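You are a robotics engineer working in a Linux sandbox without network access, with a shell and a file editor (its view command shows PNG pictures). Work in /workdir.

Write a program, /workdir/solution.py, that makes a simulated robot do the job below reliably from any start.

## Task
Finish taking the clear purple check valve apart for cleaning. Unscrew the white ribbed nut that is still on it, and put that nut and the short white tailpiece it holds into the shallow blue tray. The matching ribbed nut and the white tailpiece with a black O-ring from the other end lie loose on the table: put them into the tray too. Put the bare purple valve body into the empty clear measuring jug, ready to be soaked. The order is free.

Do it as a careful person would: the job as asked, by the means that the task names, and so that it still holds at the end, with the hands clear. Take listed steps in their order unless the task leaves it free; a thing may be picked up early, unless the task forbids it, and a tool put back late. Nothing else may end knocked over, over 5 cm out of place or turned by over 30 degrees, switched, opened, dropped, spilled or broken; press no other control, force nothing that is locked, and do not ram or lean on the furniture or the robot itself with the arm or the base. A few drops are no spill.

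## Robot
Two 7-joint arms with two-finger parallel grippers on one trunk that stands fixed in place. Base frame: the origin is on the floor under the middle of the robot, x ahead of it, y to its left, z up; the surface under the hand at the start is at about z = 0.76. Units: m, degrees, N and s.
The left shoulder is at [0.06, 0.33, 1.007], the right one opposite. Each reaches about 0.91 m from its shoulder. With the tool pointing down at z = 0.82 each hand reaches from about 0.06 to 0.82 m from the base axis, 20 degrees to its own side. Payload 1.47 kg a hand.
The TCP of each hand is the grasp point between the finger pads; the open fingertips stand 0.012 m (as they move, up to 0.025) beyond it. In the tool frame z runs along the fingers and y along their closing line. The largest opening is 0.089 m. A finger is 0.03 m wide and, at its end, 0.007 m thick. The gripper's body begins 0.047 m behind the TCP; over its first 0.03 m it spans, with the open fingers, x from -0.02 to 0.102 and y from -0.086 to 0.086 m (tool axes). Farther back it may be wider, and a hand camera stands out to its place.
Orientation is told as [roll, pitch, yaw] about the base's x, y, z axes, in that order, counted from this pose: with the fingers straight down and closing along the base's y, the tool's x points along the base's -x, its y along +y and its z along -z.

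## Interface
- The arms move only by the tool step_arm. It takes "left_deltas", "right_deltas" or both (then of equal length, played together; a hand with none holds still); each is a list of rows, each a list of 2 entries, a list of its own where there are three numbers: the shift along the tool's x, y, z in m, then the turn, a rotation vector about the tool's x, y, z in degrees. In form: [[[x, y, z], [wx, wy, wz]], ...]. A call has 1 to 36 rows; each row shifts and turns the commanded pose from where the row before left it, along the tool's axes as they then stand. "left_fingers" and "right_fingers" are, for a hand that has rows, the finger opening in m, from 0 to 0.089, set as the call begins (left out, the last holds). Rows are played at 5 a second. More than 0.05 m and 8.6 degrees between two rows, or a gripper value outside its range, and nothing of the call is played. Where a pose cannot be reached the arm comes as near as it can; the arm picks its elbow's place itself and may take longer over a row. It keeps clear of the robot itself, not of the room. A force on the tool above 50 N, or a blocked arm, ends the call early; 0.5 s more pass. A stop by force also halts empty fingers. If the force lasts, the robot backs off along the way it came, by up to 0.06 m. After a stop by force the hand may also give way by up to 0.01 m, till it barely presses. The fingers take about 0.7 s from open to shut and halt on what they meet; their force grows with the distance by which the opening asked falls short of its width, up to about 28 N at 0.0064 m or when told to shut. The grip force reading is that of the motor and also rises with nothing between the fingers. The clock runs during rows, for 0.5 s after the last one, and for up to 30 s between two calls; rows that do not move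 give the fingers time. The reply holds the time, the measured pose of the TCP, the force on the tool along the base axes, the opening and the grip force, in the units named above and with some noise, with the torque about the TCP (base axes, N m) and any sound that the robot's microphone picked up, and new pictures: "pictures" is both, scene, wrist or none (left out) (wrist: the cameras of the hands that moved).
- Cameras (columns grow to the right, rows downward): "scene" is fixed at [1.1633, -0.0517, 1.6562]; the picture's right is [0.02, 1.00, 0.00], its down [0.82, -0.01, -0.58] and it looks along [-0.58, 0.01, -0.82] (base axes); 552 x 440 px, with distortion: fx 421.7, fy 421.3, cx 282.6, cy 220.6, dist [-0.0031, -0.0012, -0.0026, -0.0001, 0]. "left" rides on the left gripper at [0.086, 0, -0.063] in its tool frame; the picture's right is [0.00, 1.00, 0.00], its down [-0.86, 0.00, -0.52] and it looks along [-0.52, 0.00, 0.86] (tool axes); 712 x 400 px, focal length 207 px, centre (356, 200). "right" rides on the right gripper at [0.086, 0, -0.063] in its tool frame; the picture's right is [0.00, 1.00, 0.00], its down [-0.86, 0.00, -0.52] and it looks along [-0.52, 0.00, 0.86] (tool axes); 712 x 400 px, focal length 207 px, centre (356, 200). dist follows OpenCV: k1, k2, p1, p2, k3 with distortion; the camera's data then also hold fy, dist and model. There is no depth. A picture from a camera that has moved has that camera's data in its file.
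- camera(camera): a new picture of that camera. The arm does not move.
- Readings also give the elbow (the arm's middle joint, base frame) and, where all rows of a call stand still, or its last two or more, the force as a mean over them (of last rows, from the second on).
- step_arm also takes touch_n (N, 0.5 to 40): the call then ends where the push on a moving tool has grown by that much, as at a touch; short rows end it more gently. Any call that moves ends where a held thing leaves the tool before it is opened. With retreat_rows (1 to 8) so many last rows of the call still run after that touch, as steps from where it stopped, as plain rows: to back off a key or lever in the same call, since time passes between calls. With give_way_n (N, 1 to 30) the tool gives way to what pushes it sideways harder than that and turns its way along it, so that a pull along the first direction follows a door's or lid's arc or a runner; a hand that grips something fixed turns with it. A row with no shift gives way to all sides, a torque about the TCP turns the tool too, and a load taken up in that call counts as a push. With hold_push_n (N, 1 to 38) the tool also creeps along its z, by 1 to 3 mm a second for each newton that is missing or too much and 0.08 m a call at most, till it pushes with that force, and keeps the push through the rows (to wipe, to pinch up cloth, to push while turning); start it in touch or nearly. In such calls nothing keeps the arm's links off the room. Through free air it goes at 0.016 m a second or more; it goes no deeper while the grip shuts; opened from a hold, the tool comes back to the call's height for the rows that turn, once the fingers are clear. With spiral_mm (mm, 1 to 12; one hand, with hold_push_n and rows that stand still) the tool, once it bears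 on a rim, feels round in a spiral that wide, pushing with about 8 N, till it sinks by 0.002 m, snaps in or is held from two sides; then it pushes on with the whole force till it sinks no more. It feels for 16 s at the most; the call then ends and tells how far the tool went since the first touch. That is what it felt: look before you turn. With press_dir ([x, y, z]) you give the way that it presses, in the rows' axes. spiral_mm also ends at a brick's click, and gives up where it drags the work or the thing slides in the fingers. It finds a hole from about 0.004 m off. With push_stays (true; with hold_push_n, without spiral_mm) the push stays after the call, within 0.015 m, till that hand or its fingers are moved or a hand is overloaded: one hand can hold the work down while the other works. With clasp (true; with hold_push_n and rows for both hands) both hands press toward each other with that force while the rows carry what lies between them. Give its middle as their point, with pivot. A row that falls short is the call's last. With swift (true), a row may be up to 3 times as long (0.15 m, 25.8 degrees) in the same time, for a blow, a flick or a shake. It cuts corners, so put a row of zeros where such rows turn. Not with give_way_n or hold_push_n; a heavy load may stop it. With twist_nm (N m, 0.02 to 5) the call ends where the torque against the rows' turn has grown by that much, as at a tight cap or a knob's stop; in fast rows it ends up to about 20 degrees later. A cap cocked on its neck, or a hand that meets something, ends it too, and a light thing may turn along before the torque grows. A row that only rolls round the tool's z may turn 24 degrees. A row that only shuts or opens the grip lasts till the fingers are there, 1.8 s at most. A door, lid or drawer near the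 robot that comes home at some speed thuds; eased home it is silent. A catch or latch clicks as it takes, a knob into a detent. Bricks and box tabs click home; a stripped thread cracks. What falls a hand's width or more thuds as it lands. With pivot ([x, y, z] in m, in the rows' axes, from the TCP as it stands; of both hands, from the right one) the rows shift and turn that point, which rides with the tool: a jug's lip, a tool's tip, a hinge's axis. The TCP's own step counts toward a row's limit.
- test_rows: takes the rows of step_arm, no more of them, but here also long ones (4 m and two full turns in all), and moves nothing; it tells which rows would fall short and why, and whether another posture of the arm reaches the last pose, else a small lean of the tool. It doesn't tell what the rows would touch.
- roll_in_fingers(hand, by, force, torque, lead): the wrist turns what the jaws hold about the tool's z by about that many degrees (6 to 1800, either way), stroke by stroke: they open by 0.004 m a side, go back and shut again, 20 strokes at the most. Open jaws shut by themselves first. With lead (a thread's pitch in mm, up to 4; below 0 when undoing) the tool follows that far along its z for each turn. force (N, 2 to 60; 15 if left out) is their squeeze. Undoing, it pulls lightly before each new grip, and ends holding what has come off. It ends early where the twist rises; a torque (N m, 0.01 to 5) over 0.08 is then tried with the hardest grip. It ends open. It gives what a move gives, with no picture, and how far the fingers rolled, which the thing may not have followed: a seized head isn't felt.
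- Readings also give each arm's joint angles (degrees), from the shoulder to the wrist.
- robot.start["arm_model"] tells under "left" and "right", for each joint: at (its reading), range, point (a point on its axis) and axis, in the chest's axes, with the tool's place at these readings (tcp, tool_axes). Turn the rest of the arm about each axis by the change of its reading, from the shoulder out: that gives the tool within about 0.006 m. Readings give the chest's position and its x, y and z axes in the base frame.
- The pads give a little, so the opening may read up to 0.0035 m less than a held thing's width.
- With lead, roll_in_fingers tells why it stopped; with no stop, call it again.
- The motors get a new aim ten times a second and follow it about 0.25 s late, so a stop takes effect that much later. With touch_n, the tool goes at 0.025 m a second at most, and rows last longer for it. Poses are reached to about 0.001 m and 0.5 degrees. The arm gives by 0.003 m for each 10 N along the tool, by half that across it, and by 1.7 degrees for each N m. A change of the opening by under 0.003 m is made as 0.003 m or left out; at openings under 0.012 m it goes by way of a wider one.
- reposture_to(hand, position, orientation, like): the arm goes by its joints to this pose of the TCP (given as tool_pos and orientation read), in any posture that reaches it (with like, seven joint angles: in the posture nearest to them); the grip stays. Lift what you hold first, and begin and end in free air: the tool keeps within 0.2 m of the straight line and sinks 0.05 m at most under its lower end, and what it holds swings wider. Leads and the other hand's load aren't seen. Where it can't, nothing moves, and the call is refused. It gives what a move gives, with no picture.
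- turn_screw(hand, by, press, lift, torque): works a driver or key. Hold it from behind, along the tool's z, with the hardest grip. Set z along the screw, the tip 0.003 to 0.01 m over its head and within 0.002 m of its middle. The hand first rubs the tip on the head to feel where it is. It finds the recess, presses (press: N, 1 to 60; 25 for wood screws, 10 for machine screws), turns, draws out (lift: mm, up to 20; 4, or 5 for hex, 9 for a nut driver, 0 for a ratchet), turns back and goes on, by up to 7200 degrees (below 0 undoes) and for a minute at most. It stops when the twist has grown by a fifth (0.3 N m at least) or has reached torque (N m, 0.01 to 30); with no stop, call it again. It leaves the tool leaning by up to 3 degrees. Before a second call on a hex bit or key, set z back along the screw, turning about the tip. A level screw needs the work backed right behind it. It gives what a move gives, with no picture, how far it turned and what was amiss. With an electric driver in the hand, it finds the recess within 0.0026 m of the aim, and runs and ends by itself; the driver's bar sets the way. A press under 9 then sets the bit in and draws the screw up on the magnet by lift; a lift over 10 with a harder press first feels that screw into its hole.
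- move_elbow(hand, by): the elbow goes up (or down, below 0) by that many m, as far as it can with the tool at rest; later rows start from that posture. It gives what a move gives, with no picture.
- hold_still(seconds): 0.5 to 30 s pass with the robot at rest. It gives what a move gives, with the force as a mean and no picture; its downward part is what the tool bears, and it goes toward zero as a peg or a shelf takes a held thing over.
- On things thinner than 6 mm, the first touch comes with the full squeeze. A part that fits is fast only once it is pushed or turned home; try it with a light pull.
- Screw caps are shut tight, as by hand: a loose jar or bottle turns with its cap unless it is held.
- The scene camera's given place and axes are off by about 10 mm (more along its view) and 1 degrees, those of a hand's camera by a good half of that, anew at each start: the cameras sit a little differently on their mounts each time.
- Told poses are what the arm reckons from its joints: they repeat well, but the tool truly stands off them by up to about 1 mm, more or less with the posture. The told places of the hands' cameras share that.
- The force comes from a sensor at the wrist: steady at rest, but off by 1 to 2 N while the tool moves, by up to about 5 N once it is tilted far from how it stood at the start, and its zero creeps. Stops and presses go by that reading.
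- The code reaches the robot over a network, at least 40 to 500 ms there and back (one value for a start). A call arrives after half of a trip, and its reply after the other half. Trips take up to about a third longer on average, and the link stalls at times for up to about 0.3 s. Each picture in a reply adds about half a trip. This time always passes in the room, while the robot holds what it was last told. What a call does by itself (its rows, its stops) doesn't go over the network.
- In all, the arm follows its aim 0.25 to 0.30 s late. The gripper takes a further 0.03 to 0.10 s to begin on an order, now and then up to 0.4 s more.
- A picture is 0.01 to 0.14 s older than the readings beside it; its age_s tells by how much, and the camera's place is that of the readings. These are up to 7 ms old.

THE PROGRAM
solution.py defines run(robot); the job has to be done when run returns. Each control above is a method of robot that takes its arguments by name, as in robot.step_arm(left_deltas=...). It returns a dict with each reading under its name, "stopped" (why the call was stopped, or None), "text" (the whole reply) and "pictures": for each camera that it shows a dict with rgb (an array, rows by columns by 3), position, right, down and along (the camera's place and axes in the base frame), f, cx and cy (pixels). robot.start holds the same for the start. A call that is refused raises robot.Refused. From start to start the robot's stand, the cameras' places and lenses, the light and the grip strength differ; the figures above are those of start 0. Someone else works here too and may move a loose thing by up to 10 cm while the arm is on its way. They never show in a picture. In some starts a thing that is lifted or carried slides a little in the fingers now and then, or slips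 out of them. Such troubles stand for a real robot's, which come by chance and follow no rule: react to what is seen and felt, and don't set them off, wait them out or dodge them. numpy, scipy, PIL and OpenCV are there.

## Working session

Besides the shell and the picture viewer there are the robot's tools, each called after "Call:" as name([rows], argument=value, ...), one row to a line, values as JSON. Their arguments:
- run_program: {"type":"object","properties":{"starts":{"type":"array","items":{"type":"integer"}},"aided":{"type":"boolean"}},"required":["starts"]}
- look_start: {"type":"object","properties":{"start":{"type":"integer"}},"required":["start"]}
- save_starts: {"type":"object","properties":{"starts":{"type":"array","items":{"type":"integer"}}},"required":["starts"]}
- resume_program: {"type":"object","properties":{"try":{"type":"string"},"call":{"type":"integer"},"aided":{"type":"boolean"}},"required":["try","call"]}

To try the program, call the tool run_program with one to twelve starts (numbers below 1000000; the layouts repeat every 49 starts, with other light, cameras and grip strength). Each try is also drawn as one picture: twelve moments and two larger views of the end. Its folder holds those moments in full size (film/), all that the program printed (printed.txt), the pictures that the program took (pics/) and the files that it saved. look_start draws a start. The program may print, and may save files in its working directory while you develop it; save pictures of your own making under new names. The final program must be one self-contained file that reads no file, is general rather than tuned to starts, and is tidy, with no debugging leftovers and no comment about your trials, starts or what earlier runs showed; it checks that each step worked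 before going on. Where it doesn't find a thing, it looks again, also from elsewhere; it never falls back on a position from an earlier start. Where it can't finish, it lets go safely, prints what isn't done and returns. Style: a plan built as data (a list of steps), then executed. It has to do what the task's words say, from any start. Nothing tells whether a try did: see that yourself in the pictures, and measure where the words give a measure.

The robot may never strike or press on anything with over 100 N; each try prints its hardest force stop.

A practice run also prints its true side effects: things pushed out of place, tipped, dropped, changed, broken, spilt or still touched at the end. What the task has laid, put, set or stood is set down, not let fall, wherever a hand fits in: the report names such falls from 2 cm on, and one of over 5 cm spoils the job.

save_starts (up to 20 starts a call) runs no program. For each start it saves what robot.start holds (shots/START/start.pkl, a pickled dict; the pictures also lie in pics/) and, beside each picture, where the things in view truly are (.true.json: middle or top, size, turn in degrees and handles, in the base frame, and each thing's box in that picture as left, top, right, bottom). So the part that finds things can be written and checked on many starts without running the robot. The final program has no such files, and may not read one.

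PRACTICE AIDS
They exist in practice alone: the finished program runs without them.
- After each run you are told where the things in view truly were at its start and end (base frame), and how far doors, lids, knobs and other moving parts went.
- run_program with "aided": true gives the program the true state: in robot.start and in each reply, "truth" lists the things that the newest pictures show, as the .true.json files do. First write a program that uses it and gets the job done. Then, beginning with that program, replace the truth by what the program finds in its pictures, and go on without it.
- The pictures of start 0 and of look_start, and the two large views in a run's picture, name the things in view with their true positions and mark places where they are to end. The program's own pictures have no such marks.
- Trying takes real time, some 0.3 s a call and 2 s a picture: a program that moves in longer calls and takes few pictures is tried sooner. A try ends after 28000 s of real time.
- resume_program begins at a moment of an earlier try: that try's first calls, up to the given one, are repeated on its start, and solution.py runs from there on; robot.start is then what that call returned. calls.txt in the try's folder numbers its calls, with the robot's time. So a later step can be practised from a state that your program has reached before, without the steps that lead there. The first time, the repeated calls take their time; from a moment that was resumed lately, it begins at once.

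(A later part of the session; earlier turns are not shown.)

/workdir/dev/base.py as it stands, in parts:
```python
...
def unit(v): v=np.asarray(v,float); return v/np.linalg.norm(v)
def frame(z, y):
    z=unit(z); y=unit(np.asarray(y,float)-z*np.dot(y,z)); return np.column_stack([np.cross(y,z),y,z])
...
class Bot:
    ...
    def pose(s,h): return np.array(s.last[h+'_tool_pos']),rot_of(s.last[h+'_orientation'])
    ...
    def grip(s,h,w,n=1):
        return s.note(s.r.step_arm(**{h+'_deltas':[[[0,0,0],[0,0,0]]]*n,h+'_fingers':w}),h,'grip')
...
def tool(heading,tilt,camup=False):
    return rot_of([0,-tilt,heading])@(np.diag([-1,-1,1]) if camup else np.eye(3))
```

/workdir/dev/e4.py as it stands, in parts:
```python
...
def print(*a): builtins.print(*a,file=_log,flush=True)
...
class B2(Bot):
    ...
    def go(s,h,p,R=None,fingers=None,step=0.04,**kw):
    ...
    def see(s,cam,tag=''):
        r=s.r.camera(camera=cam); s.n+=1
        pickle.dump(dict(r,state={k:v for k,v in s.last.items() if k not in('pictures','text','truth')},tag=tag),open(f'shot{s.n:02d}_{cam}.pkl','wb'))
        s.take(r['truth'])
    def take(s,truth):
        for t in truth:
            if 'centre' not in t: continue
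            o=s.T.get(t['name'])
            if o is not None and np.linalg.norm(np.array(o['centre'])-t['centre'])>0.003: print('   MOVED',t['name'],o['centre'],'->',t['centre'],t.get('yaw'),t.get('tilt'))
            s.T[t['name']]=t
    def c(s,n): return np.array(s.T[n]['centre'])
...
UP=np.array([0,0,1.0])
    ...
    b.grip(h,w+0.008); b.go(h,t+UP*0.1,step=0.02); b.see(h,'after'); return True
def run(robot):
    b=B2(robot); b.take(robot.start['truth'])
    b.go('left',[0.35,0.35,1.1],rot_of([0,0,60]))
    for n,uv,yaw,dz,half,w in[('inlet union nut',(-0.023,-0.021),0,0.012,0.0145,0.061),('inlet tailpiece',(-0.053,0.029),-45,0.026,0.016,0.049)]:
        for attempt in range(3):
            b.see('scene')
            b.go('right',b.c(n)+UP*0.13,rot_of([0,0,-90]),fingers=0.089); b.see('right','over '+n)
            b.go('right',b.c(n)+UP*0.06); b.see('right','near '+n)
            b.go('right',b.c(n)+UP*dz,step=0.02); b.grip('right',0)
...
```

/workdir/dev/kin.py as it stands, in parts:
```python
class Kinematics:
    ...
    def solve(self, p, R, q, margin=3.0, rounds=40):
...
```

View /workdir/runs/009_start2/film.png

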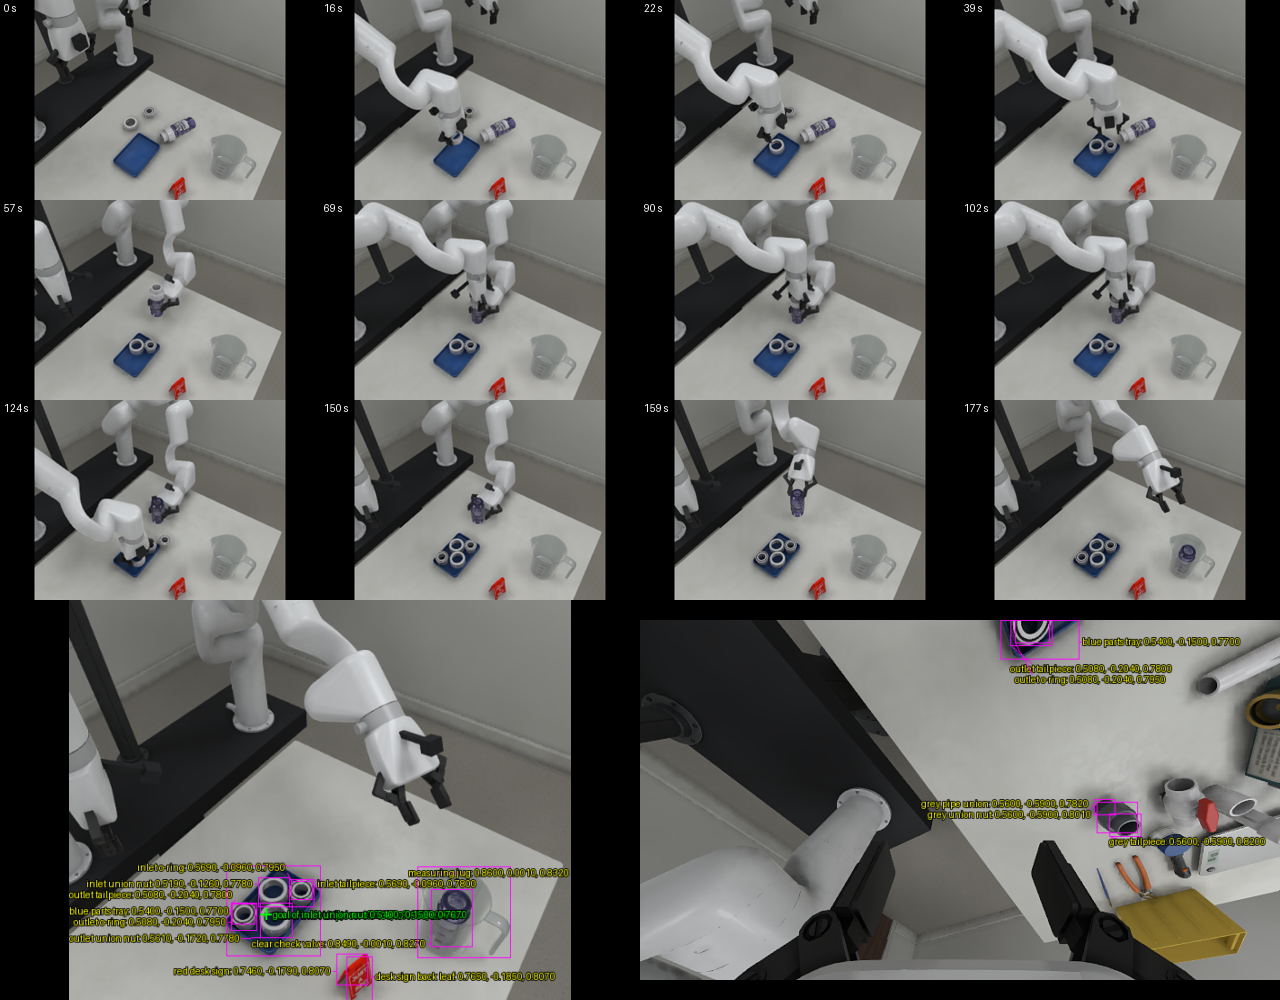

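```bash
cd /workdir/runs; for i in 0 2 1; do echo == $i; awk '/^break/{f=1} f{print} /INHAND outlet tail/{exit}' 009_start$i/log.txt | grep -v -E "stopped in|^grip|^back" | cut -c1-135 | head -20; done; python3 - <<'EOF'
import pickle,glob,cv2,numpy as np
ims=[]
for i in (0,2,1):
    for f in sorted(glob.glob(f'/workdir/runs/009_start{i}/shot*.pkl')):
        r=pickle.load(open(f,'rb'))
        if r['tag'] in('nut off','held outlet union nut'):
            im=list(r['pictures'].values())[0]['rgb'][:,156:556,::-1]; ims.append(im)
cv2.imwrite('/workdir/pics/a.png',cv2.resize(np.vstack([np.hstack(ims[j:j+3]) for j in (0,3,6)]),None,fx=0.75,fy=0.75))
EOF
```

```text
== 0
break t 75.6 right [0.4996, 0.0436, 0.8925] [-0.8, -0.4, 89.0] F [1.4, -0.1, 0.4] T [0.19, -0.58, -0.45] w 0.062 25.7 [49, 24, -11, 98,
stroke t 79.1 right [0.4982, 0.0451, 0.8955] [1.4, -0.2, 10.2] F [0.3, 2.8, -0.4] T [0.72, -0.13, -0.05] w 0.0616 25.2 [10, 27, 35, 97,
stroke t 88.9 right [0.4972, 0.0464, 0.8986] [1.0, -0.4, 10.4] F [-2.2, 2.7, 1.2] T [0.35, -0.26, -0.04] w 0.0612 27.8 [12, 27, 33, 97,
stroke t 98.8 right [0.4964, 0.0462, 0.9016] [0.9, -0.4, 10.2] F [-2.1, 3.5, 0.8] T [0.28, -0.07, -0.04] w 0.0612 27.2 [12, 26, 33, 97,
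stroke t 108.6 right [0.4964, 0.0461, 0.9044] [0.8, 0.1, 10.2] F [-2.8, 2.1, 1.0] T [0.7, -0.12, -0.06] w 0.0616 28.0 [12, 26, 33, 96, 
stroke t 118.4 right [0.4963, 0.0456, 0.9068] [0.2, 0.4, 10.5] F [-3.0, 2.5, 0.6] T [0.04, 0.04, 0.02] w 0.0616 28.2 [13, 27, 33, 95, -
move t 120.7 right [0.4993, 0.0433, 0.9222] [0.1, 0.2, 9.8] F [-0.3, 0.2, 0.0] T [-0.03, -0.04, 0.01] w 0.0616 27.8 [12, 26, 33, 94, -1
go t 122.3 right [0.4961, 0.0459, 0.9667] [0.0, 0.2, 9.8] F [-0.3, -0.2, -0.3] T [0.03, -0.05, 0.0] w 0.0616 27.9 [13, 24, 34, 89, -14,
   MOVED outlet tailpiece [0.499, 0.041, 0.905] -> [0.504, 0.044, 0.905] 127.0 179
   MOVED outlet union nut [0.499, 0.043, 0.887] -> [0.501, 0.047, 0.959] 71.0 1
   INHAND outlet union nut [-0.005   0.0002  0.0077] tilt 1 w 0.0616
go t 125.1 right [0.6114, -0.1719, 0.8631] [0.2, 0.0, -20.0] F [-0.4, 0.4, 0.2] T [-0.04, -0.05, 0.01] w 0.0616 28.0 [-3, 27, 22, 100, 
     ['heard: thud']
   MOVED outlet tailpiece [0.504, 0.044, 0.905] -> [0.532, -0.039, 0.783] -111.0 82
   MOVED outlet union nut [0.501, 0.047, 0.959] -> [0.616, -0.175, 0.855] 41.0 1
   INHAND outlet union nut [-0.0054 -0.0014  0.0081] tilt 1 w 0.0616
go t 126.8 right [0.6067, -0.1702, 0.7988] [0.2, 0.0, -20.0] F [-0.2, -0.4, 0.2] T [0.06, -0.03, 0.01] w 0.0616 28.3 [0, 32, 19, 103, -
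go t 128.8 right [0.606, -0.1707, 0.7869] [0.2, 0.0, -20.0] F [-0.4, 0.2, 1.1] T [-0.02, -0.03, 0.0] w 0.0616 28.1 [0, 33, 18, 103, -14
go t 131.5 right [0.6059, -0.1697, 0.886] [0.2, 0.0, -20.0] F [-0.3, 0.0, -0.1] T [0.0, -0.05, 0.0] w 0.0684 0.1 [-2, 24, 21, 99, -10, 
   MOVED outlet union nut [0.616, -0.175, 0.855] -> [0.61, -0.172, 0.778] 41.0 0
== 2
break t 72.8 right [0.4999, 0.0497, 0.8913] [-0.1, -0.2, 89.5] F [-0.3, -1.9, 1.3] T [0.0, -0.12, -0.34] w 0.0612 28.1 [48, 25, -9, 96,
stroke t 76.2 right [0.4992, 0.0499, 0.8935] [-0.1, -0.1, 10.2] F [0.1, 2.3, -0.6] T [-0.43, 0.03, -0.05] w 0.0612 27.7 [10, 29, 36, 95
stroke t 86.0 right [0.5, 0.0505, 0.8965] [-0.2, -0.1, 10.2] F [1.8, 1.4, -3.7] T [-0.02, -0.13, 0.01] w 0.0612 27.8 [11, 29, 35, 95, -
stroke t 95.8 right [0.4996, 0.0498, 0.8996] [-0.1, -0.1, 9.9] F [0.1, 1.2, -1.3] T [-0.41, -0.1, -0.04] w 0.0612 27.5 [12, 29, 35, 95,
stroke t 105.6 right [0.5001, 0.05, 0.9025] [-0.1, 0.0, 10.1] F [1.1, 1.3, -0.3] T [0.02, 0.17, -0.03] w 0.0612 27.8 [12, 28, 34, 94, -
stroke t 115.2 right [0.4998, 0.0501, 0.905] [0.1, 0.0, 10.1] F [0.0, 0.2, 0.1] T [-0.09, -0.06, 0.0] w 0.0612 28.1 [12, 28, 34, 94, -1
move t 117.5 right [0.4998, 0.0503, 0.9209] [0.2, 0.1, 10.0] F [-0.1, 0.3, -0.7] T [-0.05, -0.01, -0.01] w 0.0612 27.9 [12, 27, 35, 93,
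go t 119.2 right [0.4997, 0.05, 0.9651] [0.2, 0.1, 10.0] F [0.0, -0.1, -0.2] T [0.01, 0.01, -0.01] w 0.0612 28.2 [12, 25, 36, 88, -15, 
   MOVED outlet union nut [0.5, 0.05, 0.885] -> [0.499, 0.05, 0.957] 70.0 0
   INHAND outlet union nut [0.0007 0.0001 0.0091] tilt 0 w 0.0612
go t 122.2 right [0.5612, -0.1736, 0.8648] [-0.2, -0.1, -20.1] F [-0.4, -0.1, 0.2] T [0.0, -0.07, 0.0] w 0.0612 27.8 [-6, 18, 25, 112, 
   MOVED outlet tailpiece [0.5, 0.05, 0.903] -> [0.601, -0.039, 0.776] -77.0 0
   MOVED outlet union nut [0.499, 0.05, 0.956] -> [0.561, -0.174, 0.857] 40.0 0
   INHAND outlet union nut [ 0.0001 -0.0004  0.0078] tilt 0 w 0.0612
go t 123.9 right [0.5613, -0.1719, 0.7986] [-0.1, -0.2, -20.0] F [-0.1, 0.0, -0.3] T [0.0, -0.03, 0.0] w 0.0612 27.9 [-4, 25, 23, 114, 
go t 125.8 right [0.5612, -0.1722, 0.7868] [-0.1, -0.1, -20.0] F [-0.3, 0.0, 0.6] T [0.04, -0.02, -0.01] w 0.0612 28.0 [-4, 27, 22, 115
go t 128.6 right [0.5611, -0.1724, 0.8863] [-0.1, -0.1, -20.0] F [-0.3, 0.2, -0.2] T [-0.02, -0.05, 0.0] w 0.0691 0.1 [-7, 17, 26, 111,
   MOVED outlet union nut [0.561, -0.174, 0.857] -> [0.561, -0.172, 0.778] 40.0 0
go t 130.2 right [0.5611, -0.1731, 0.9905] [-0.1, -0.2, -20.0] F [-0.1, -0.1, -0.1] T [-0.01, -0.02, 0.01] w 0.0691 0.1 [-8, 10, 27, 10
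go t 133.2 right [0.6018, -0.0389, 0.8597] [0.0, -0.2, -90.1] F [-0.5, 0.0, 0.0] T [-0.02, -0.07, 0.0] w 0.0691 0.1 [14, 35, 17, 87, -1
== 1
break t 89.0 right [0.5003, 0.0987, 0.892] [0.1, -0.3, 89.2] F [0.2, 0.3, 1.9] T [-0.07, 0.12, -0.26] w 0.0612 27.7 [51, 32, -9, 85, 6,
stroke t 92.7 right [0.4999, 0.0988, 0.8941] [0.2, -0.4, 10.0] F [-0.7, -1.9, 1.0] T [0.43, -0.08, -0.06] w 0.0612 27.8 [15, 37, 39, 85
stroke t 104.4 right [0.5001, 0.0981, 0.8965] [0.4, -0.4, 9.6] F [0.9, 0.9, -1.1] T [0.06, -0.05, -0.04] w 0.0612 27.9 [14, 37, 39, 85,
stroke t 115.5 right [0.5001, 0.0986, 0.8995] [0.3, -0.3, 9.7] F [-0.6, -1.9, 0.6] T [0.36, -0.05, -0.07] w 0.0612 28.0 [14, 37, 39, 85
stroke t 126.5 right [0.5, 0.098, 0.9024] [0.4, -0.3, 9.6] F [0.8, 0.5, -1.0] T [0.06, -0.02, -0.07] w 0.0612 27.4 [14, 37, 40, 84, -24
stroke t 137.2 right [0.5001, 0.098, 0.9058] [0.2, 0.1, 9.9] F [0.2, 0.0, -0.1] T [0.0, 0.03, 0.01] w 0.0612 27.7 [16, 36, 38, 84, -23,
move t 139.8 right [0.4998, 0.0979, 0.9209] [0.2, 0.1, 9.7] F [0.1, 0.0, -0.2] T [0.0, 0.0, 0.0] w 0.0612 27.4 [16, 35, 38, 82, -22, 69
go t 141.7 right [0.4991, 0.0984, 0.9664] [0.2, 0.1, 9.7] F [0.1, 0.0, -0.4] T [0.0, 0.01, 0.0] w 0.0612 27.6 [16, 34, 39, 77, -21, 75,
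   MOVED outlet union nut [0.5, 0.099, 0.885] -> [0.5, 0.098, 0.958] 69.0 0
   INHAND outlet union nut [-0.0008 -0.0006  0.0084] tilt 0 w 0.0612
go t 145.5 right [0.6116, -0.1232, 0.8648] [0.5, -0.3, -20.0] F [-0.1, 0.1, 0.2] T [-0.01, -0.01, 0.0] w 0.0612 28.0 [-3, 31, 29, 95, -
   MOVED outlet union nut [0.5, 0.098, 0.958] -> [0.612, -0.124, 0.856] 40.0 1
   INHAND outlet union nut [-0.0006 -0.0007  0.0088] tilt 1 w 0.0612
go t 147.7 right [0.6105, -0.1223, 0.7981] [0.0, -0.1, -20.0] F [0.0, 0.1, -0.1] T [-0.01, -0.01, 0.0] w 0.0612 27.9 [-2, 37, 26, 98, -
go t 149.8 right [0.6113, -0.1228, 0.7866] [0.0, -0.1, -20.0] F [0.1, 0.3, 0.2] T [-0.03, 0.0, -0.01] w 0.0612 27.7 [-1, 38, 26, 98, -2
go t 153.2 right [0.6097, -0.1226, 0.8877] [0.1, -0.1, -20.0] F [0.1, 0.1, 0.1] T [-0.02, 0.01, -0.01] w 0.0692 0.0 [-4, 29, 30, 94, -1
   MOVED outlet union nut [0.612, -0.124, 0.856] -> [0.612, -0.123, 0.778] 40.0 0
go t 155.8 right [0.6095, -0.1225, 0.9892] [0.1, -0.1, -20.0] F [-0.1, 0.0, -0.1] T [-0.01, -0.02, 0.0] w 0.0692 0.1 [-4, 25, 32, 83, -
go t 158.7 right [0.5011, 0.0972, 0.9883] [0.1, -0.2, -90.2] F [-0.1, 0.2, -0.1] T [-0.05, -0.02, -0.01] w 0.0692 0.0 [26, 30, 25, 74, 
go t 160.8 right [0.4991, 0.0988, 0.9316] [0.1, -0.1, -90.1] F [-0.2, -0.3, 0.3] T [0.04, -0.04, -0.01] w 0.0692 0.0 [25, 31, 25, 82, -
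```

View /workdir/pics/a.png

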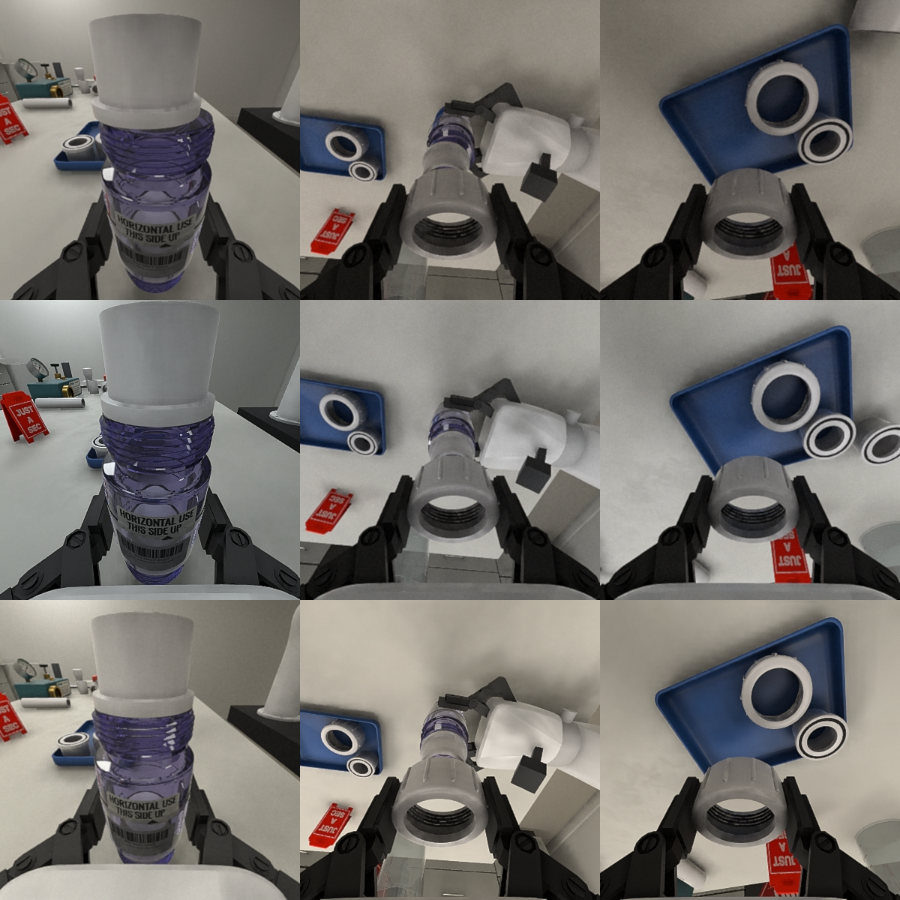

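```bash
cd /workdir/dev; cat > data.py <<'EOF'
import pickle,glob,cv2,numpy as np
def shots(run,tag=None,cam=None):
    out=[]
    for f in sorted(glob.glob(f'/workdir/runs/{run}/shot*.pkl')):
        r=pickle.load(open(f,'rb')); c=list(r['pictures'])[0]; r['cam']=c; r['pic']=r['pictures'][c]; r['file']=f
        if (tag is None or r.get('tag')==tag) and (cam is None or c==cam): out.append(r)
    return out
def save(ims,cols,sc=1.0,name='a'):
    H=max(i.shape[0] for i in ims);W=max(i.shape[1] for i in ims)
    ims=[cv2.copyMakeBorder(i if i.ndim==3 else cv2.cvtColor(i,cv2.COLOR_GRAY2RGB),0,H-i.shape[0],0,W-i.shape[1],0) for i in ims]
    while len(ims)%cols: ims.append(ims[0]*0)
    im=np.vstack([np.hstack(ims[i:i+cols]) for i in range(0,len(ims),cols)])
    if sc!=1: im=cv2.resize(im,None,fx=sc,fy=sc,interpolation=cv2.INTER_AREA if sc<1 else cv2.INTER_CUBIC)
    cv2.imwrite(f'/workdir/pics/{name}.png',im[:,:,::-1])
EOF
python3 - <<'EOF'
from data import *
ims=[]
for i in range(6):
    r=shots(f'009_start{i}','over inlet tailpiece')[0] if i%2 else shots(f'009_start{i}','over valve')[0]
    im=r['pic']['rgb']; f=cv2.GaussianBlur(im.astype(np.float32),(0,0),1.2); L=np.log(f+8)
    a=L[...,2]-L[...,1]; b=L[...,0]-L[...,1]
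    a-=np.median(a); b-=np.median(b)
    ims+=[im,np.clip(128+a*1200,0,255).astype(np.uint8),np.clip(128+b*2400,0,255).astype(np.uint8)]
save(ims,3,0.7)
EOF
```

```text
(no output)
```

View /workdir/pics/a.png

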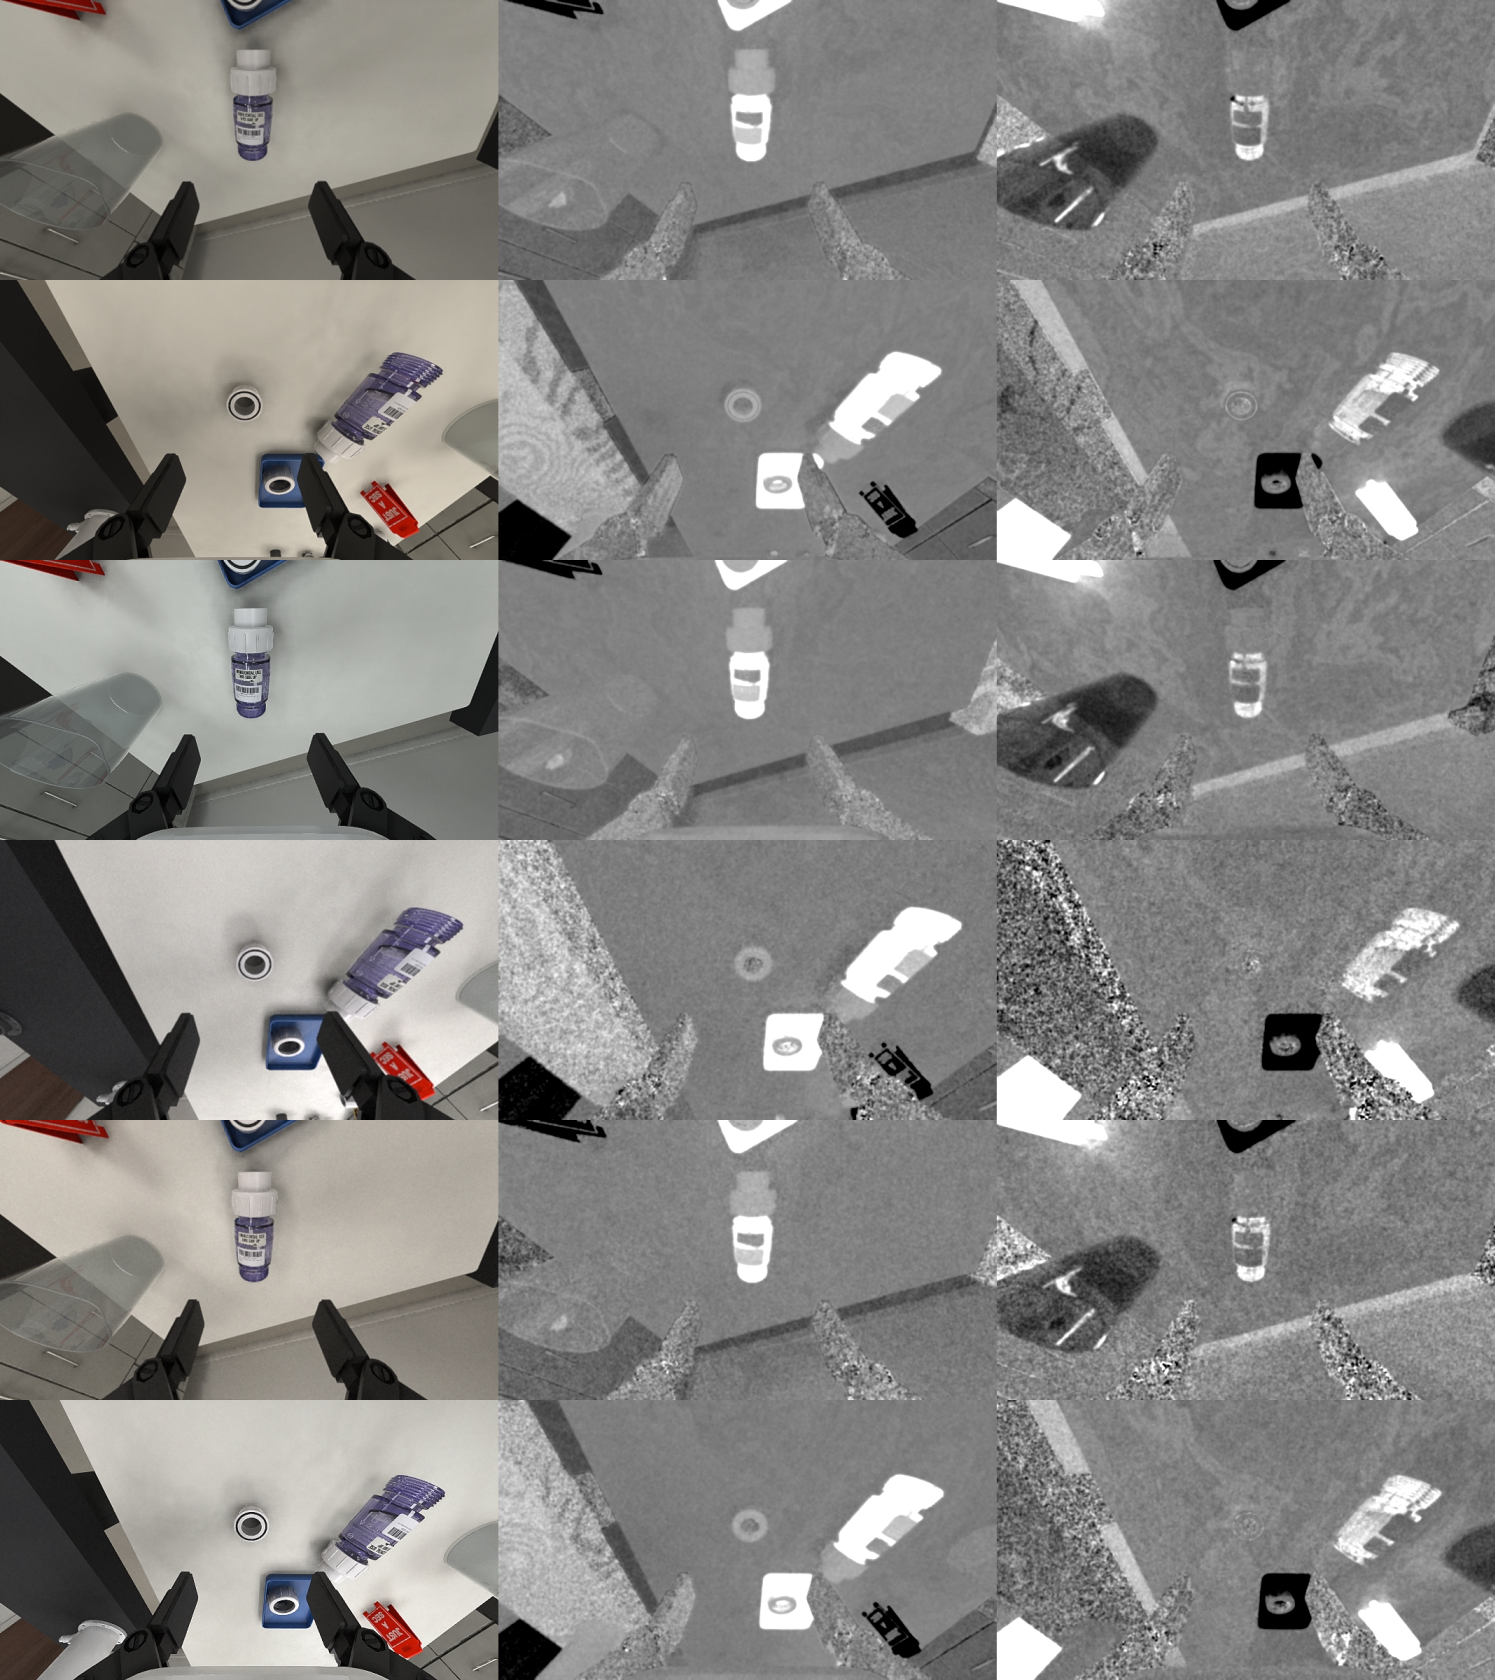

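```bash
cd /workdir/dev; python3 - <<'EOF'
s=open('e4.py').read()
head=s[:s.index('def run(robot):')]
open('h4.py','w').write(head)
EOF
cat > e5.py <<'EOF'
CAM=np.array([0.086,0,-0.063]); ALONG=np.array([-0.517,0,0.856])
def look(b,h,target,dist,heading,tilt,tag):
    R=tool(heading,tilt,True); p=np.array(target)-R@(ALONG*dist+CAM)
    k=b.K[h]; az=np.degrees(np.arctan2(*(p-k.shoulder)[1::-1]))
    for i in range(12):
        q,m=k.solve(p,R,np.array([20,40,0,80,0,60,0.]),rounds=80)
        if m<1e-3: break
        p=p+unit((k.shoulder-p)*[1,1,0])*0.02
    b.go(h,p,R); b.see(h,tag)
def run(robot):
    b=B2(robot); b.take(robot.start['truth']); rng=np.random.default_rng(int(robot.start['left_tool_pos'][2]*1e4))
    pickle.dump(robot.start,open('start.pkl','wb'))
    t=b.c('blue parts tray'); V='clear check valve'
    b.go('right',[0.3,-0.4,1.1],tool(60,0,True))
    for hd,tilt,d in[(-135,15,0.26),(-45,35,0.26),(60,15,0.26)]: look(b,'left',t,d,hd,tilt,'calib')
    y=np.radians(b.T['measuring jug']['yaw']); j=b.c('measuring jug')-[0.015,0,0]
    look(b,'left',b.c(V),0.33,-25,35,'overview')
    look(b,'left',j,0.33,-20,55,'jug')
    look(b,'left',j,0.26,-20,50,'jug')
    look(b,'left',b.c(V),0.22,-114,0,'valve')
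    b.go('left',[0.3,0.4,1.1],tool(-60,0,True))
    for hd,tilt,d in[(120,15,0.24),(30,35,0.24),(-70,15,0.24)]: look(b,'right',t,d,hd,tilt,'calib')
    look(b,'right',t+[-0.05,0.1,0],0.36,30,31,'overview')
    for n,dz in[('inlet union nut',0.012),('inlet tailpiece',0.026)]:
        b.go('right',b.c(n)+UP*0.075,tool(90,0,True),fingers=0.089); b.see('right','hover')
        b.go('right',b.c(n)+UP*dz,step=0.02); b.see('right','around'); b.grip('right',0)
        b.go('right',b.c(n)+UP*0.08,step=0.02); b.see('right','held')
        p=t+[rng.uniform(-0.1,0.03),rng.uniform(-0.05,0.15),0.09]
        b.go('right',p,tool(rng.uniform(0,90),rng.uniform(20,60),True)); b.grip('right',0.089); robot.hold_still(seconds=2)
        look(b,'right',t+[-0.05,0.1,0],0.36,30,31,'overview')
        look(b,'right',b.c(n),0.2,30,31,'dropped')
        look(b,'right',b.c(n),0.18,rng.uniform(-60,120),0,'dropped')
    b.go('right',[0.3,-0.4,1.1],tool(60,0,True))
    a=unit(b.c('outlet tailpiece')-b.c(V)); R=frame([0,0,-1],np.cross([0,0,-1],a)); g=b.c(V)-a*0.008
    b.go('left',g+UP*0.07,R); b.see('left','valve')
    b.go('left',g+UP*0.004,R,step=0.02); b.see('left','valve'); b.grip('left',0)
    b.go('left',g+UP*0.08,step=0.02); b.see('left','valve held')
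    b.go('left',g+[-0.08,0.03,0.1],tool(-90,rng.uniform(30,90),True)); b.see('left','valve held')
    b.grip('left',0.089); robot.hold_still(seconds=3)
    b.go('left',b.pose('left')[0]+UP*0.12)
    look(b,'left',g+[-0.08,0,0],0.36,-25,31,'overview')
    look(b,'left',b.c(V),0.24,-40,20,'valve dropped')
EOF
cat base.py kin.py h4.py e5.py > ../solution.py
```

```text
(no output)
```

Call:
run_program(starts=[6,7,8,9,10,11,13,14], aided=true)

```text
start 6: the program ran to its end; ended at 122 s after 73 calls; force stops 0; side effects: inlet nut was dropped, not set down; inlet union nut was let fall 7 cm into its place; picture: runs/010_start6/film.png
truly, at the start (base frame, m): clear check valve middle [0.674, 0.1, 0.791], turned -24.0 degrees; outlet tailpiece middle [0.641, 0.027, 0.791], turned 156.0 degrees; blue parts tray middle [0.59, -0.1, 0.77], turned -90.0 degrees; inlet tailpiece middle [0.5, 0.1, 0.776], turned -90.0 degrees; parts tray top [0.59, -0.1, 0.764], turned -90.0 degrees; inlet union nut middle [0.47, 0.0, 0.774], turned -90.0 degrees; measuring jug middle [0.915, 0.05, 0.832], turned 0.0 degrees; inlet o-ring middle [0.5, 0.1, 0.791], turned -90.0 degrees
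truly, at the end (base frame, m): clear check valve middle [0.616, -0.094, 0.796], turned 5.0 degrees; outlet tailpiece middle [0.611, -0.015, 0.801], turned -175.0 degrees; blue parts tray middle [0.589, -0.097, 0.77], turned -91.0 degrees; inlet tailpiece middle [0.562, -0.147, 0.78], turned -118.0 degrees; inlet union nut middle [0.563, -0.147, 0.778], turned -171.0 degrees; measuring jug middle [0.915, 0.05, 0.832], turned 0.0 degrees; outlet union nut middle [0.613, -0.033, 0.8], turned 5.0 degrees; inlet o-ring middle [0.562, -0.147, 0.795], turned -118.0 degrees; red desk sign middle [0.796, -0.129, 0.807], turned -106.0 degrees; desk sign back leaf middle [0.815, -0.135, 0.807], turned to 0.0 degrees (shut -20.0, open 0.0); long pipe stub middle [0.85, -0.361, 0.777], turned 91.0 degrees; grey tailpiece middle [0.61, -0.54, 0.82], turned 90.0 degrees
truly, parts that move: desk sign back leaf turns from -20 (shut) to 0 (open) degrees: 0 at the start, 0 to 0 on the way, 0 at the end

start 7: the program ran to its end; ended at 148 s after 73 calls; force stops 0; side effects: inlet nut was dropped, not set down; inlet union nut was let fall 14 cm into its place; picture: runs/010_start7/film.png
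truly, at the start (base frame, m): clear check valve middle [0.624, 0.05, 0.791], turned -24.0 degrees; outlet tailpiece middle [0.591, -0.023, 0.791], turned 156.0 degrees; blue parts tray middle [0.54, -0.15, 0.77], turned -90.0 degrees; inlet tailpiece middle [0.45, 0.05, 0.776], turned -90.0 degrees; parts tray top [0.54, -0.15, 0.764], turned -90.0 degrees; inlet union nut middle [0.42, -0.05, 0.774], turned -90.0 degrees; measuring jug middle [0.865, 0.0, 0.832], turned 0.0 degrees; inlet o-ring middle [0.45, 0.05, 0.791], turned -90.0 degrees
truly, at the end (base frame, m): clear check valve middle [0.561, 0.072, 0.791], turned 2.0 degrees; outlet tailpiece middle [0.564, -0.008, 0.791], turned -178.0 degrees; blue parts tray middle [0.54, -0.153, 0.77], turned -91.0 degrees; inlet tailpiece middle [0.475, -0.036, 0.776], turned -67.0 degrees; parts tray top [0.54, -0.153, 0.764], turned -91.0 degrees; inlet union nut middle [0.57, -0.02, 0.792], turned -176.0 degrees; measuring jug middle [0.865, 0.0, 0.832], turned 0.0 degrees; outlet union nut middle [0.563, 0.011, 0.791], turned 2.0 degrees; red desk sign middle [0.746, -0.179, 0.807], turned -106.0 degrees; desk sign back leaf middle [0.765, -0.185, 0.807], turned to 0.0 degrees (shut -20.0, open 0.0); grey tailpiece middle [0.56, -0.59, 0.82], turned 90.0 degrees; grey union nut middle [0.56, -0.59, 0.801], turned -90.0 degrees; grey pipe union middle [0.56, -0.59, 0.782], turned -90.0 degrees
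truly, parts that move: desk sign back leaf turns from -20 (shut) to 0 (open) degrees: 0 at the start, 0 to 0 on the way, 0 at the end

start 8: the program ran to its end; ended at 148 s after 73 calls; force stops 0; side effects: inlet nut was dropped, not set down; inlet tailpiece was let fall 4 cm into its place; inlet union nut was let fall 7 cm into its place; picture: runs/010_start8/film.png
truly, at the start (base frame, m): clear check valve middle [0.624, 0.15, 0.791], turned -24.0 degrees; outlet tailpiece middle [0.591, 0.077, 0.791], turned 156.0 degrees; blue parts tray middle [0.54, -0.05, 0.77], turned -90.0 degrees; inlet tailpiece middle [0.45, 0.15, 0.776], turned -90.0 degrees; parts tray top [0.54, -0.05, 0.764], turned -90.0 degrees; inlet union nut middle [0.42, 0.05, 0.774], turned -90.0 degrees; measuring jug middle [0.865, 0.1, 0.832], turned 0.0 degrees; inlet o-ring middle [0.45, 0.15, 0.791], turned -90.0 degrees
truly, at the end (base frame, m): clear check valve middle [0.773, 0.076, 0.791], turned 24.0 degrees; outlet tailpiece middle [0.806, 0.003, 0.792], turned -156.0 degrees; blue parts tray middle [0.533, -0.054, 0.77], turned -85.0 degrees; inlet tailpiece middle [0.474, 0.081, 0.783], turned -23.0 degrees; parts tray top [0.533, -0.054, 0.764], turned -85.0 degrees; inlet union nut middle [0.395, -0.021, 0.774], turned -15.0 degrees; measuring jug middle [0.868, 0.101, 0.832], turned -1.0 degrees; outlet union nut middle [0.798, 0.02, 0.792], turned 24.0 degrees; red desk sign middle [0.746, -0.079, 0.807], turned -106.0 degrees; desk sign back leaf middle [0.765, -0.085, 0.807], turned to 0.0 degrees (shut -20.0, open 0.0); grey tailpiece middle [0.56, -0.49, 0.82], turned 90.0 degrees; grey union nut middle [0.56, -0.49, 0.801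], turned -90.0 degrees; grey pipe union middle [0.56, -0.49, 0.782], turned -90.0 degrees
truly, parts that move: desk sign back leaf turns from -20 (shut) to 0 (open) degrees: 0 at the start, 0 to 0 on the way, 0 at the end

start 9: the program ran to its end; ended at 119 s after 73 calls; force stops 0; side effects: inlet nut was dropped, not set down; inlet tailpiece was let fall 5 cm into its place; inlet union nut was let fall 6 cm into its place; picture: runs/010_start9/film.png
truly, at the start (base frame, m): clear check valve middle [0.624, 0.1, 0.791], turned -24.0 degrees; outlet tailpiece middle [0.591, 0.027, 0.791], turned 156.0 degrees; blue parts tray middle [0.54, -0.1, 0.77], turned -90.0 degrees; inlet tailpiece middle [0.45, 0.1, 0.776], turned -90.0 degrees; parts tray top [0.54, -0.1, 0.764], turned -90.0 degrees; inlet union nut middle [0.42, 0.0, 0.774], turned -90.0 degrees; measuring jug middle [0.865, 0.05, 0.832], turned 0.0 degrees; inlet o-ring middle [0.45, 0.1, 0.791], turned -90.0 degrees
truly, at the end (base frame, m): clear check valve middle [0.45, 0.049, 0.79], turned 68.0 degrees; outlet tailpiece middle [0.523, 0.018, 0.791], turned -112.0 degrees; blue parts tray middle [0.54, -0.113, 0.77], turned -92.0 degrees; inlet tailpiece middle [0.505, -0.128, 0.78], turned -146.0 degrees; parts tray top [0.54, -0.113, 0.764], turned -92.0 degrees; inlet union nut middle [0.567, -0.09, 0.778], turned -60.0 degrees; measuring jug middle [0.865, 0.05, 0.832], turned 0.0 degrees; outlet union nut middle [0.506, 0.025, 0.791], turned 68.0 degrees; inlet o-ring middle [0.505, -0.128, 0.795], turned -146.0 degrees; red desk sign middle [0.746, -0.129, 0.807], turned -106.0 degrees; desk sign back leaf middle [0.765, -0.135, 0.807], turned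 to 0.0 degrees (shut -20.0, open 0.0); grey tailpiece middle [0.56, -0.54, 0.82], turned 90.0 degrees; grey union nut middle [0.56, -0.54, 0.801], turned -90.0 degrees; grey pipe union middle [0.56, -0.54, 0.782], turned -90.0 degrees
truly, parts that move: desk sign back leaf turns from -20 (shut) to 0 (open) degrees: 0 at the start, 0 to 0 on the way, 0 at the end

start 10: the program ran to its end; ended at 130 s after 73 calls; force stops 0; side effects: none; picture: runs/010_start10/film.png
truly, at the start (base frame, m): clear check valve middle [0.674, 0.05, 0.791], turned -24.0 degrees; outlet tailpiece middle [0.641, -0.023, 0.791], turned 156.0 degrees; blue parts tray middle [0.59, -0.15, 0.77], turned -90.0 degrees; inlet tailpiece middle [0.5, 0.05, 0.776], turned -90.0 degrees; parts tray top [0.59, -0.15, 0.764], turned -90.0 degrees; inlet union nut middle [0.47, -0.05, 0.774], turned -90.0 degrees; measuring jug middle [0.915, 0.0, 0.832], turned 0.0 degrees; inlet o-ring middle [0.5, 0.05, 0.791], turned -90.0 degrees
truly, at the end (base frame, m): clear check valve middle [0.649, -0.017, 0.794], turned -18.0 degrees; outlet tailpiece middle [0.643, -0.096, 0.801], turned 162.0 degrees; blue parts tray middle [0.588, -0.178, 0.77], turned -93.0 degrees; inlet tailpiece middle [0.61, -0.142, 0.78], turned -58.0 degrees; parts tray top [0.588, -0.178, 0.764], turned -93.0 degrees; inlet union nut middle [0.319, -0.19, 0.774], turned -131.0 degrees; measuring jug middle [0.915, 0.0, 0.832], turned 0.0 degrees; outlet union nut middle [0.645, -0.078, 0.799], turned -18.0 degrees; red desk sign middle [0.796, -0.179, 0.807], turned -106.0 degrees
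truly, parts that move: desk sign back leaf turns from -20 (shut) to 0 (open) degrees: 0 at the start, 0 to 0 on the way, 0 at the end

start 11: the program ran to its end; ended at 129 s after 73 calls; force stops 0; side effects: inlet union nut was let fall 5 cm into its place; picture: runs/010_start11/film.png
truly, at the start (base frame, m): clear check valve middle [0.674, 0.1, 0.791], turned -24.0 degrees; outlet tailpiece middle [0.641, 0.027, 0.791], turned 156.0 degrees; blue parts tray middle [0.59, -0.1, 0.77], turned -90.0 degrees; inlet tailpiece middle [0.5, 0.1, 0.776], turned -90.0 degrees; parts tray top [0.59, -0.1, 0.764], turned -90.0 degrees; inlet union nut middle [0.47, 0.0, 0.774], turned -90.0 degrees; measuring jug middle [0.915, 0.05, 0.832], turned 0.0 degrees; inlet o-ring middle [0.5, 0.1, 0.791], turned -90.0 degrees
truly, at the end (base frame, m): clear check valve middle [0.632, -0.035, 0.808], turned 3.0 degrees; outlet tailpiece middle [0.61, -0.11, 0.792], turned -177.0 degrees; blue parts tray middle [0.591, -0.102, 0.77], turned -90.0 degrees; inlet tailpiece middle [0.604, 0.068, 0.783], turned -114.0 degrees; parts tray top [0.591, -0.102, 0.764], turned -90.0 degrees; inlet union nut middle [0.597, -0.153, 0.778], turned 19.0 degrees; measuring jug middle [0.915, 0.05, 0.832], turned 0.0 degrees; outlet union nut middle [0.615, -0.093, 0.796], turned 3.0 degrees; red desk sign middle [0.796, -0.129, 0.807], turned -106.0 degrees; desk sign back leaf middle [0.815, -0.135, 0.807], turned to 0.0 degrees (shut -20.0, open 0.0); grey tailpiece middle [0.61, -0.54, 0.82], turned 90.0 degrees
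truly, parts that move: desk sign back leaf turns from -20 (shut) to 0 (open) degrees: 0 at the start, 0 to 0 on the way, 0 at the end

start 13: the program ran to its end; ended at 123 s after 73 calls; force stops 0; side effects: inlet nut was dropped, not set down; inlet union nut was let fall 5 cm into its place; picture: runs/010_start13/film.png
truly, at the start (base frame, m): clear check valve middle [0.624, 0.15, 0.791], turned -24.0 degrees; outlet tailpiece middle [0.591, 0.077, 0.791], turned 156.0 degrees; blue parts tray middle [0.54, -0.05, 0.77], turned -90.0 degrees; inlet tailpiece middle [0.45, 0.15, 0.776], turned -90.0 degrees; parts tray top [0.54, -0.05, 0.764], turned -90.0 degrees; inlet union nut middle [0.42, 0.05, 0.774], turned -90.0 degrees; measuring jug middle [0.865, 0.1, 0.832], turned 0.0 degrees; inlet o-ring middle [0.45, 0.15, 0.791], turned -90.0 degrees
truly, at the end (base frame, m): clear check valve middle [0.531, 0.103, 0.79], turned 5.0 degrees; outlet tailpiece middle [0.538, 0.024, 0.791], turned -175.0 degrees; blue parts tray middle [0.544, -0.079, 0.77], turned -89.0 degrees; inlet tailpiece middle [0.401, -0.014, 0.776], turned 3.0 degrees; parts tray top [0.544, -0.079, 0.764], turned -89.0 degrees; inlet union nut middle [0.566, -0.09, 0.778], turned 28.0 degrees; measuring jug middle [0.865, 0.1, 0.832], turned 0.0 degrees; outlet union nut middle [0.536, 0.042, 0.791], turned 5.0 degrees; red desk sign middle [0.746, -0.079, 0.807], turned -106.0 degrees; desk sign back leaf middle [0.765, -0.085, 0.807], turned to 0.0 degrees (shut -20.0, open 0.0); grey tailpiece middle [0.56, -0.49, 0.82], turned 90.0 degrees; grey union nut middle [0.56, -0.49, 0.801], turned -90.0 degrees; grey pipe union middle [0.56,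 -0.49, 0.782], turned -90.0 degrees
truly, parts that move: desk sign back leaf turns from -20 (shut) to 0 (open) degrees: 0 at the start, 0 to 0 on the way, 0 at the end

start 14: the program ran to its end; ended at 132 s after 73 calls; force stops 0; side effects: inlet nut was dropped, not set down; inlet union nut was let fall 7 cm into its place; picture: runs/010_start14/film.png
truly, at the start (base frame, m): clear check valve middle [0.624, 0.1, 0.791], turned -24.0 degrees; outlet tailpiece middle [0.591, 0.027, 0.791], turned 156.0 degrees; blue parts tray middle [0.54, -0.1, 0.77], turned -90.0 degrees; inlet tailpiece middle [0.45, 0.1, 0.776], turned -90.0 degrees; parts tray top [0.54, -0.1, 0.764], turned -90.0 degrees; inlet union nut middle [0.42, 0.0, 0.774], turned -90.0 degrees; measuring jug middle [0.865, 0.05, 0.832], turned 0.0 degrees; inlet o-ring middle [0.45, 0.1, 0.791], turned -90.0 degrees
truly, at the end (base frame, m): clear check valve middle [0.505, 0.003, 0.796], turned 10.0 degrees; outlet tailpiece middle [0.496, -0.075, 0.809], turned -170.0 degrees; blue parts tray middle [0.541, -0.122, 0.77], turned -88.0 degrees; inlet tailpiece middle [0.571, -0.072, 0.78], turned -140.0 degrees; parts tray top [0.541, -0.122, 0.764], turned -88.0 degrees; inlet union nut middle [0.527, -0.109, 0.778], turned -111.0 degrees; measuring jug middle [0.865, 0.05, 0.832], turned 0.0 degrees; outlet union nut middle [0.498, -0.057, 0.806], turned 10.0 degrees; inlet o-ring middle [0.571, -0.072, 0.795], turned -140.0 degrees; red desk sign middle [0.746, -0.129, 0.807], turned -106.0 degrees; desk sign back leaf middle [0.765, -0.135, 0.807], turned to 0.0 degrees (shut -20.0, open 0.0); grey tailpiece middle [0.56, -0.54, 0.82], turned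 90.0 degrees; grey union nut middle [0.56, -0.54, 0.801], turned -90.0 degrees; grey pipe union middle [0.56, -0.54, 0.782], turned -90.0 degrees
truly, parts that move: desk sign back leaf turns from -20 (shut) to 0 (open) degrees: 0 at the start, 0 to 0 on the way, 0 at the end
```

```bash
cd /workdir/dev; python3 - <<'EOF'
from data import *
import sys
def maps(im):
    f=cv2.GaussianBlur(im.astype(np.float32),(0,0),1.0); L=np.log(f+8)
    b=L[...,2]-L[...,1]; r=L[...,0]-L[...,1]; g=f[...,1]
    m=g>0.75*np.percentile(g,85)
    b0,r0=np.median(b[m]),np.median(r[m])
    return b-b0,r-r0,g/np.median(g[m]),b0,r0
for i in (6,7,8,9,10,11,13,14):
    S=shots(f'010_start{i}')
    for c in('left','right'):
        v=np.array([maps(r['pic']['rgb'])[3:] for r in S if r['cam']==c]); print(i,c,v.mean(0).round(3),v.std(0).round(4),end=' | ')
    print()
ims=[]
for i,tag,k in[(6,'overview',-1),(7,'overview',-1),(8,'dropped',3),(9,'overview',-2),(11,'dropped',2),(14,'valve dropped',0)]:
    r=shots(f'010_start{i}',tag)[k]; im=r['pic']['rgb']; b,rr,g,_,_=maps(im)
    ims+=[im[20:330,150:560],np.clip(np.dstack([128+rr*1500,128+0*g,60+b*2000]),0,255).astype(np.uint8)[20:330,150:560]]
save(ims,4,1.0)
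EOF
```

```text
6 left [-0.015 -0.039] [0.0006 0.0006] | 6 right [-0.037  0.014] [0.0007 0.0005] | 
7 left [ 0.017 -0.003] [0.0011 0.0007] | 7 right [ 0.009 -0.008] [0.0008 0.0003] | 
8 left [-0.03 -0.01] [0.0016 0.0008] | 8 right [-0.055  0.023] [0.0008 0.0006] | 
9 left [-0.021  0.008] [0.0006 0.0007] | 9 right [ 0.014 -0.003] [0.0005 0.0005] | 
10 left [-0.067  0.023] [0.0006 0.0006] | 10 right [-0.056  0.029] [0.0011 0.0005] | 
11 left [-0.013 -0.022] [0.0008 0.0006] | 11 right [-0.034  0.02 ] [0.0016 0.0004] | 
13 left [-0.01   0.011] [0.0006 0.0008] | 13 right [-0.     0.013] [0.0007 0.0004] | 
14 left [-0.038  0.002] [0.0007 0.0006] | 14 right [-0.039  0.   ] [0.0008 0.0005] | 
```

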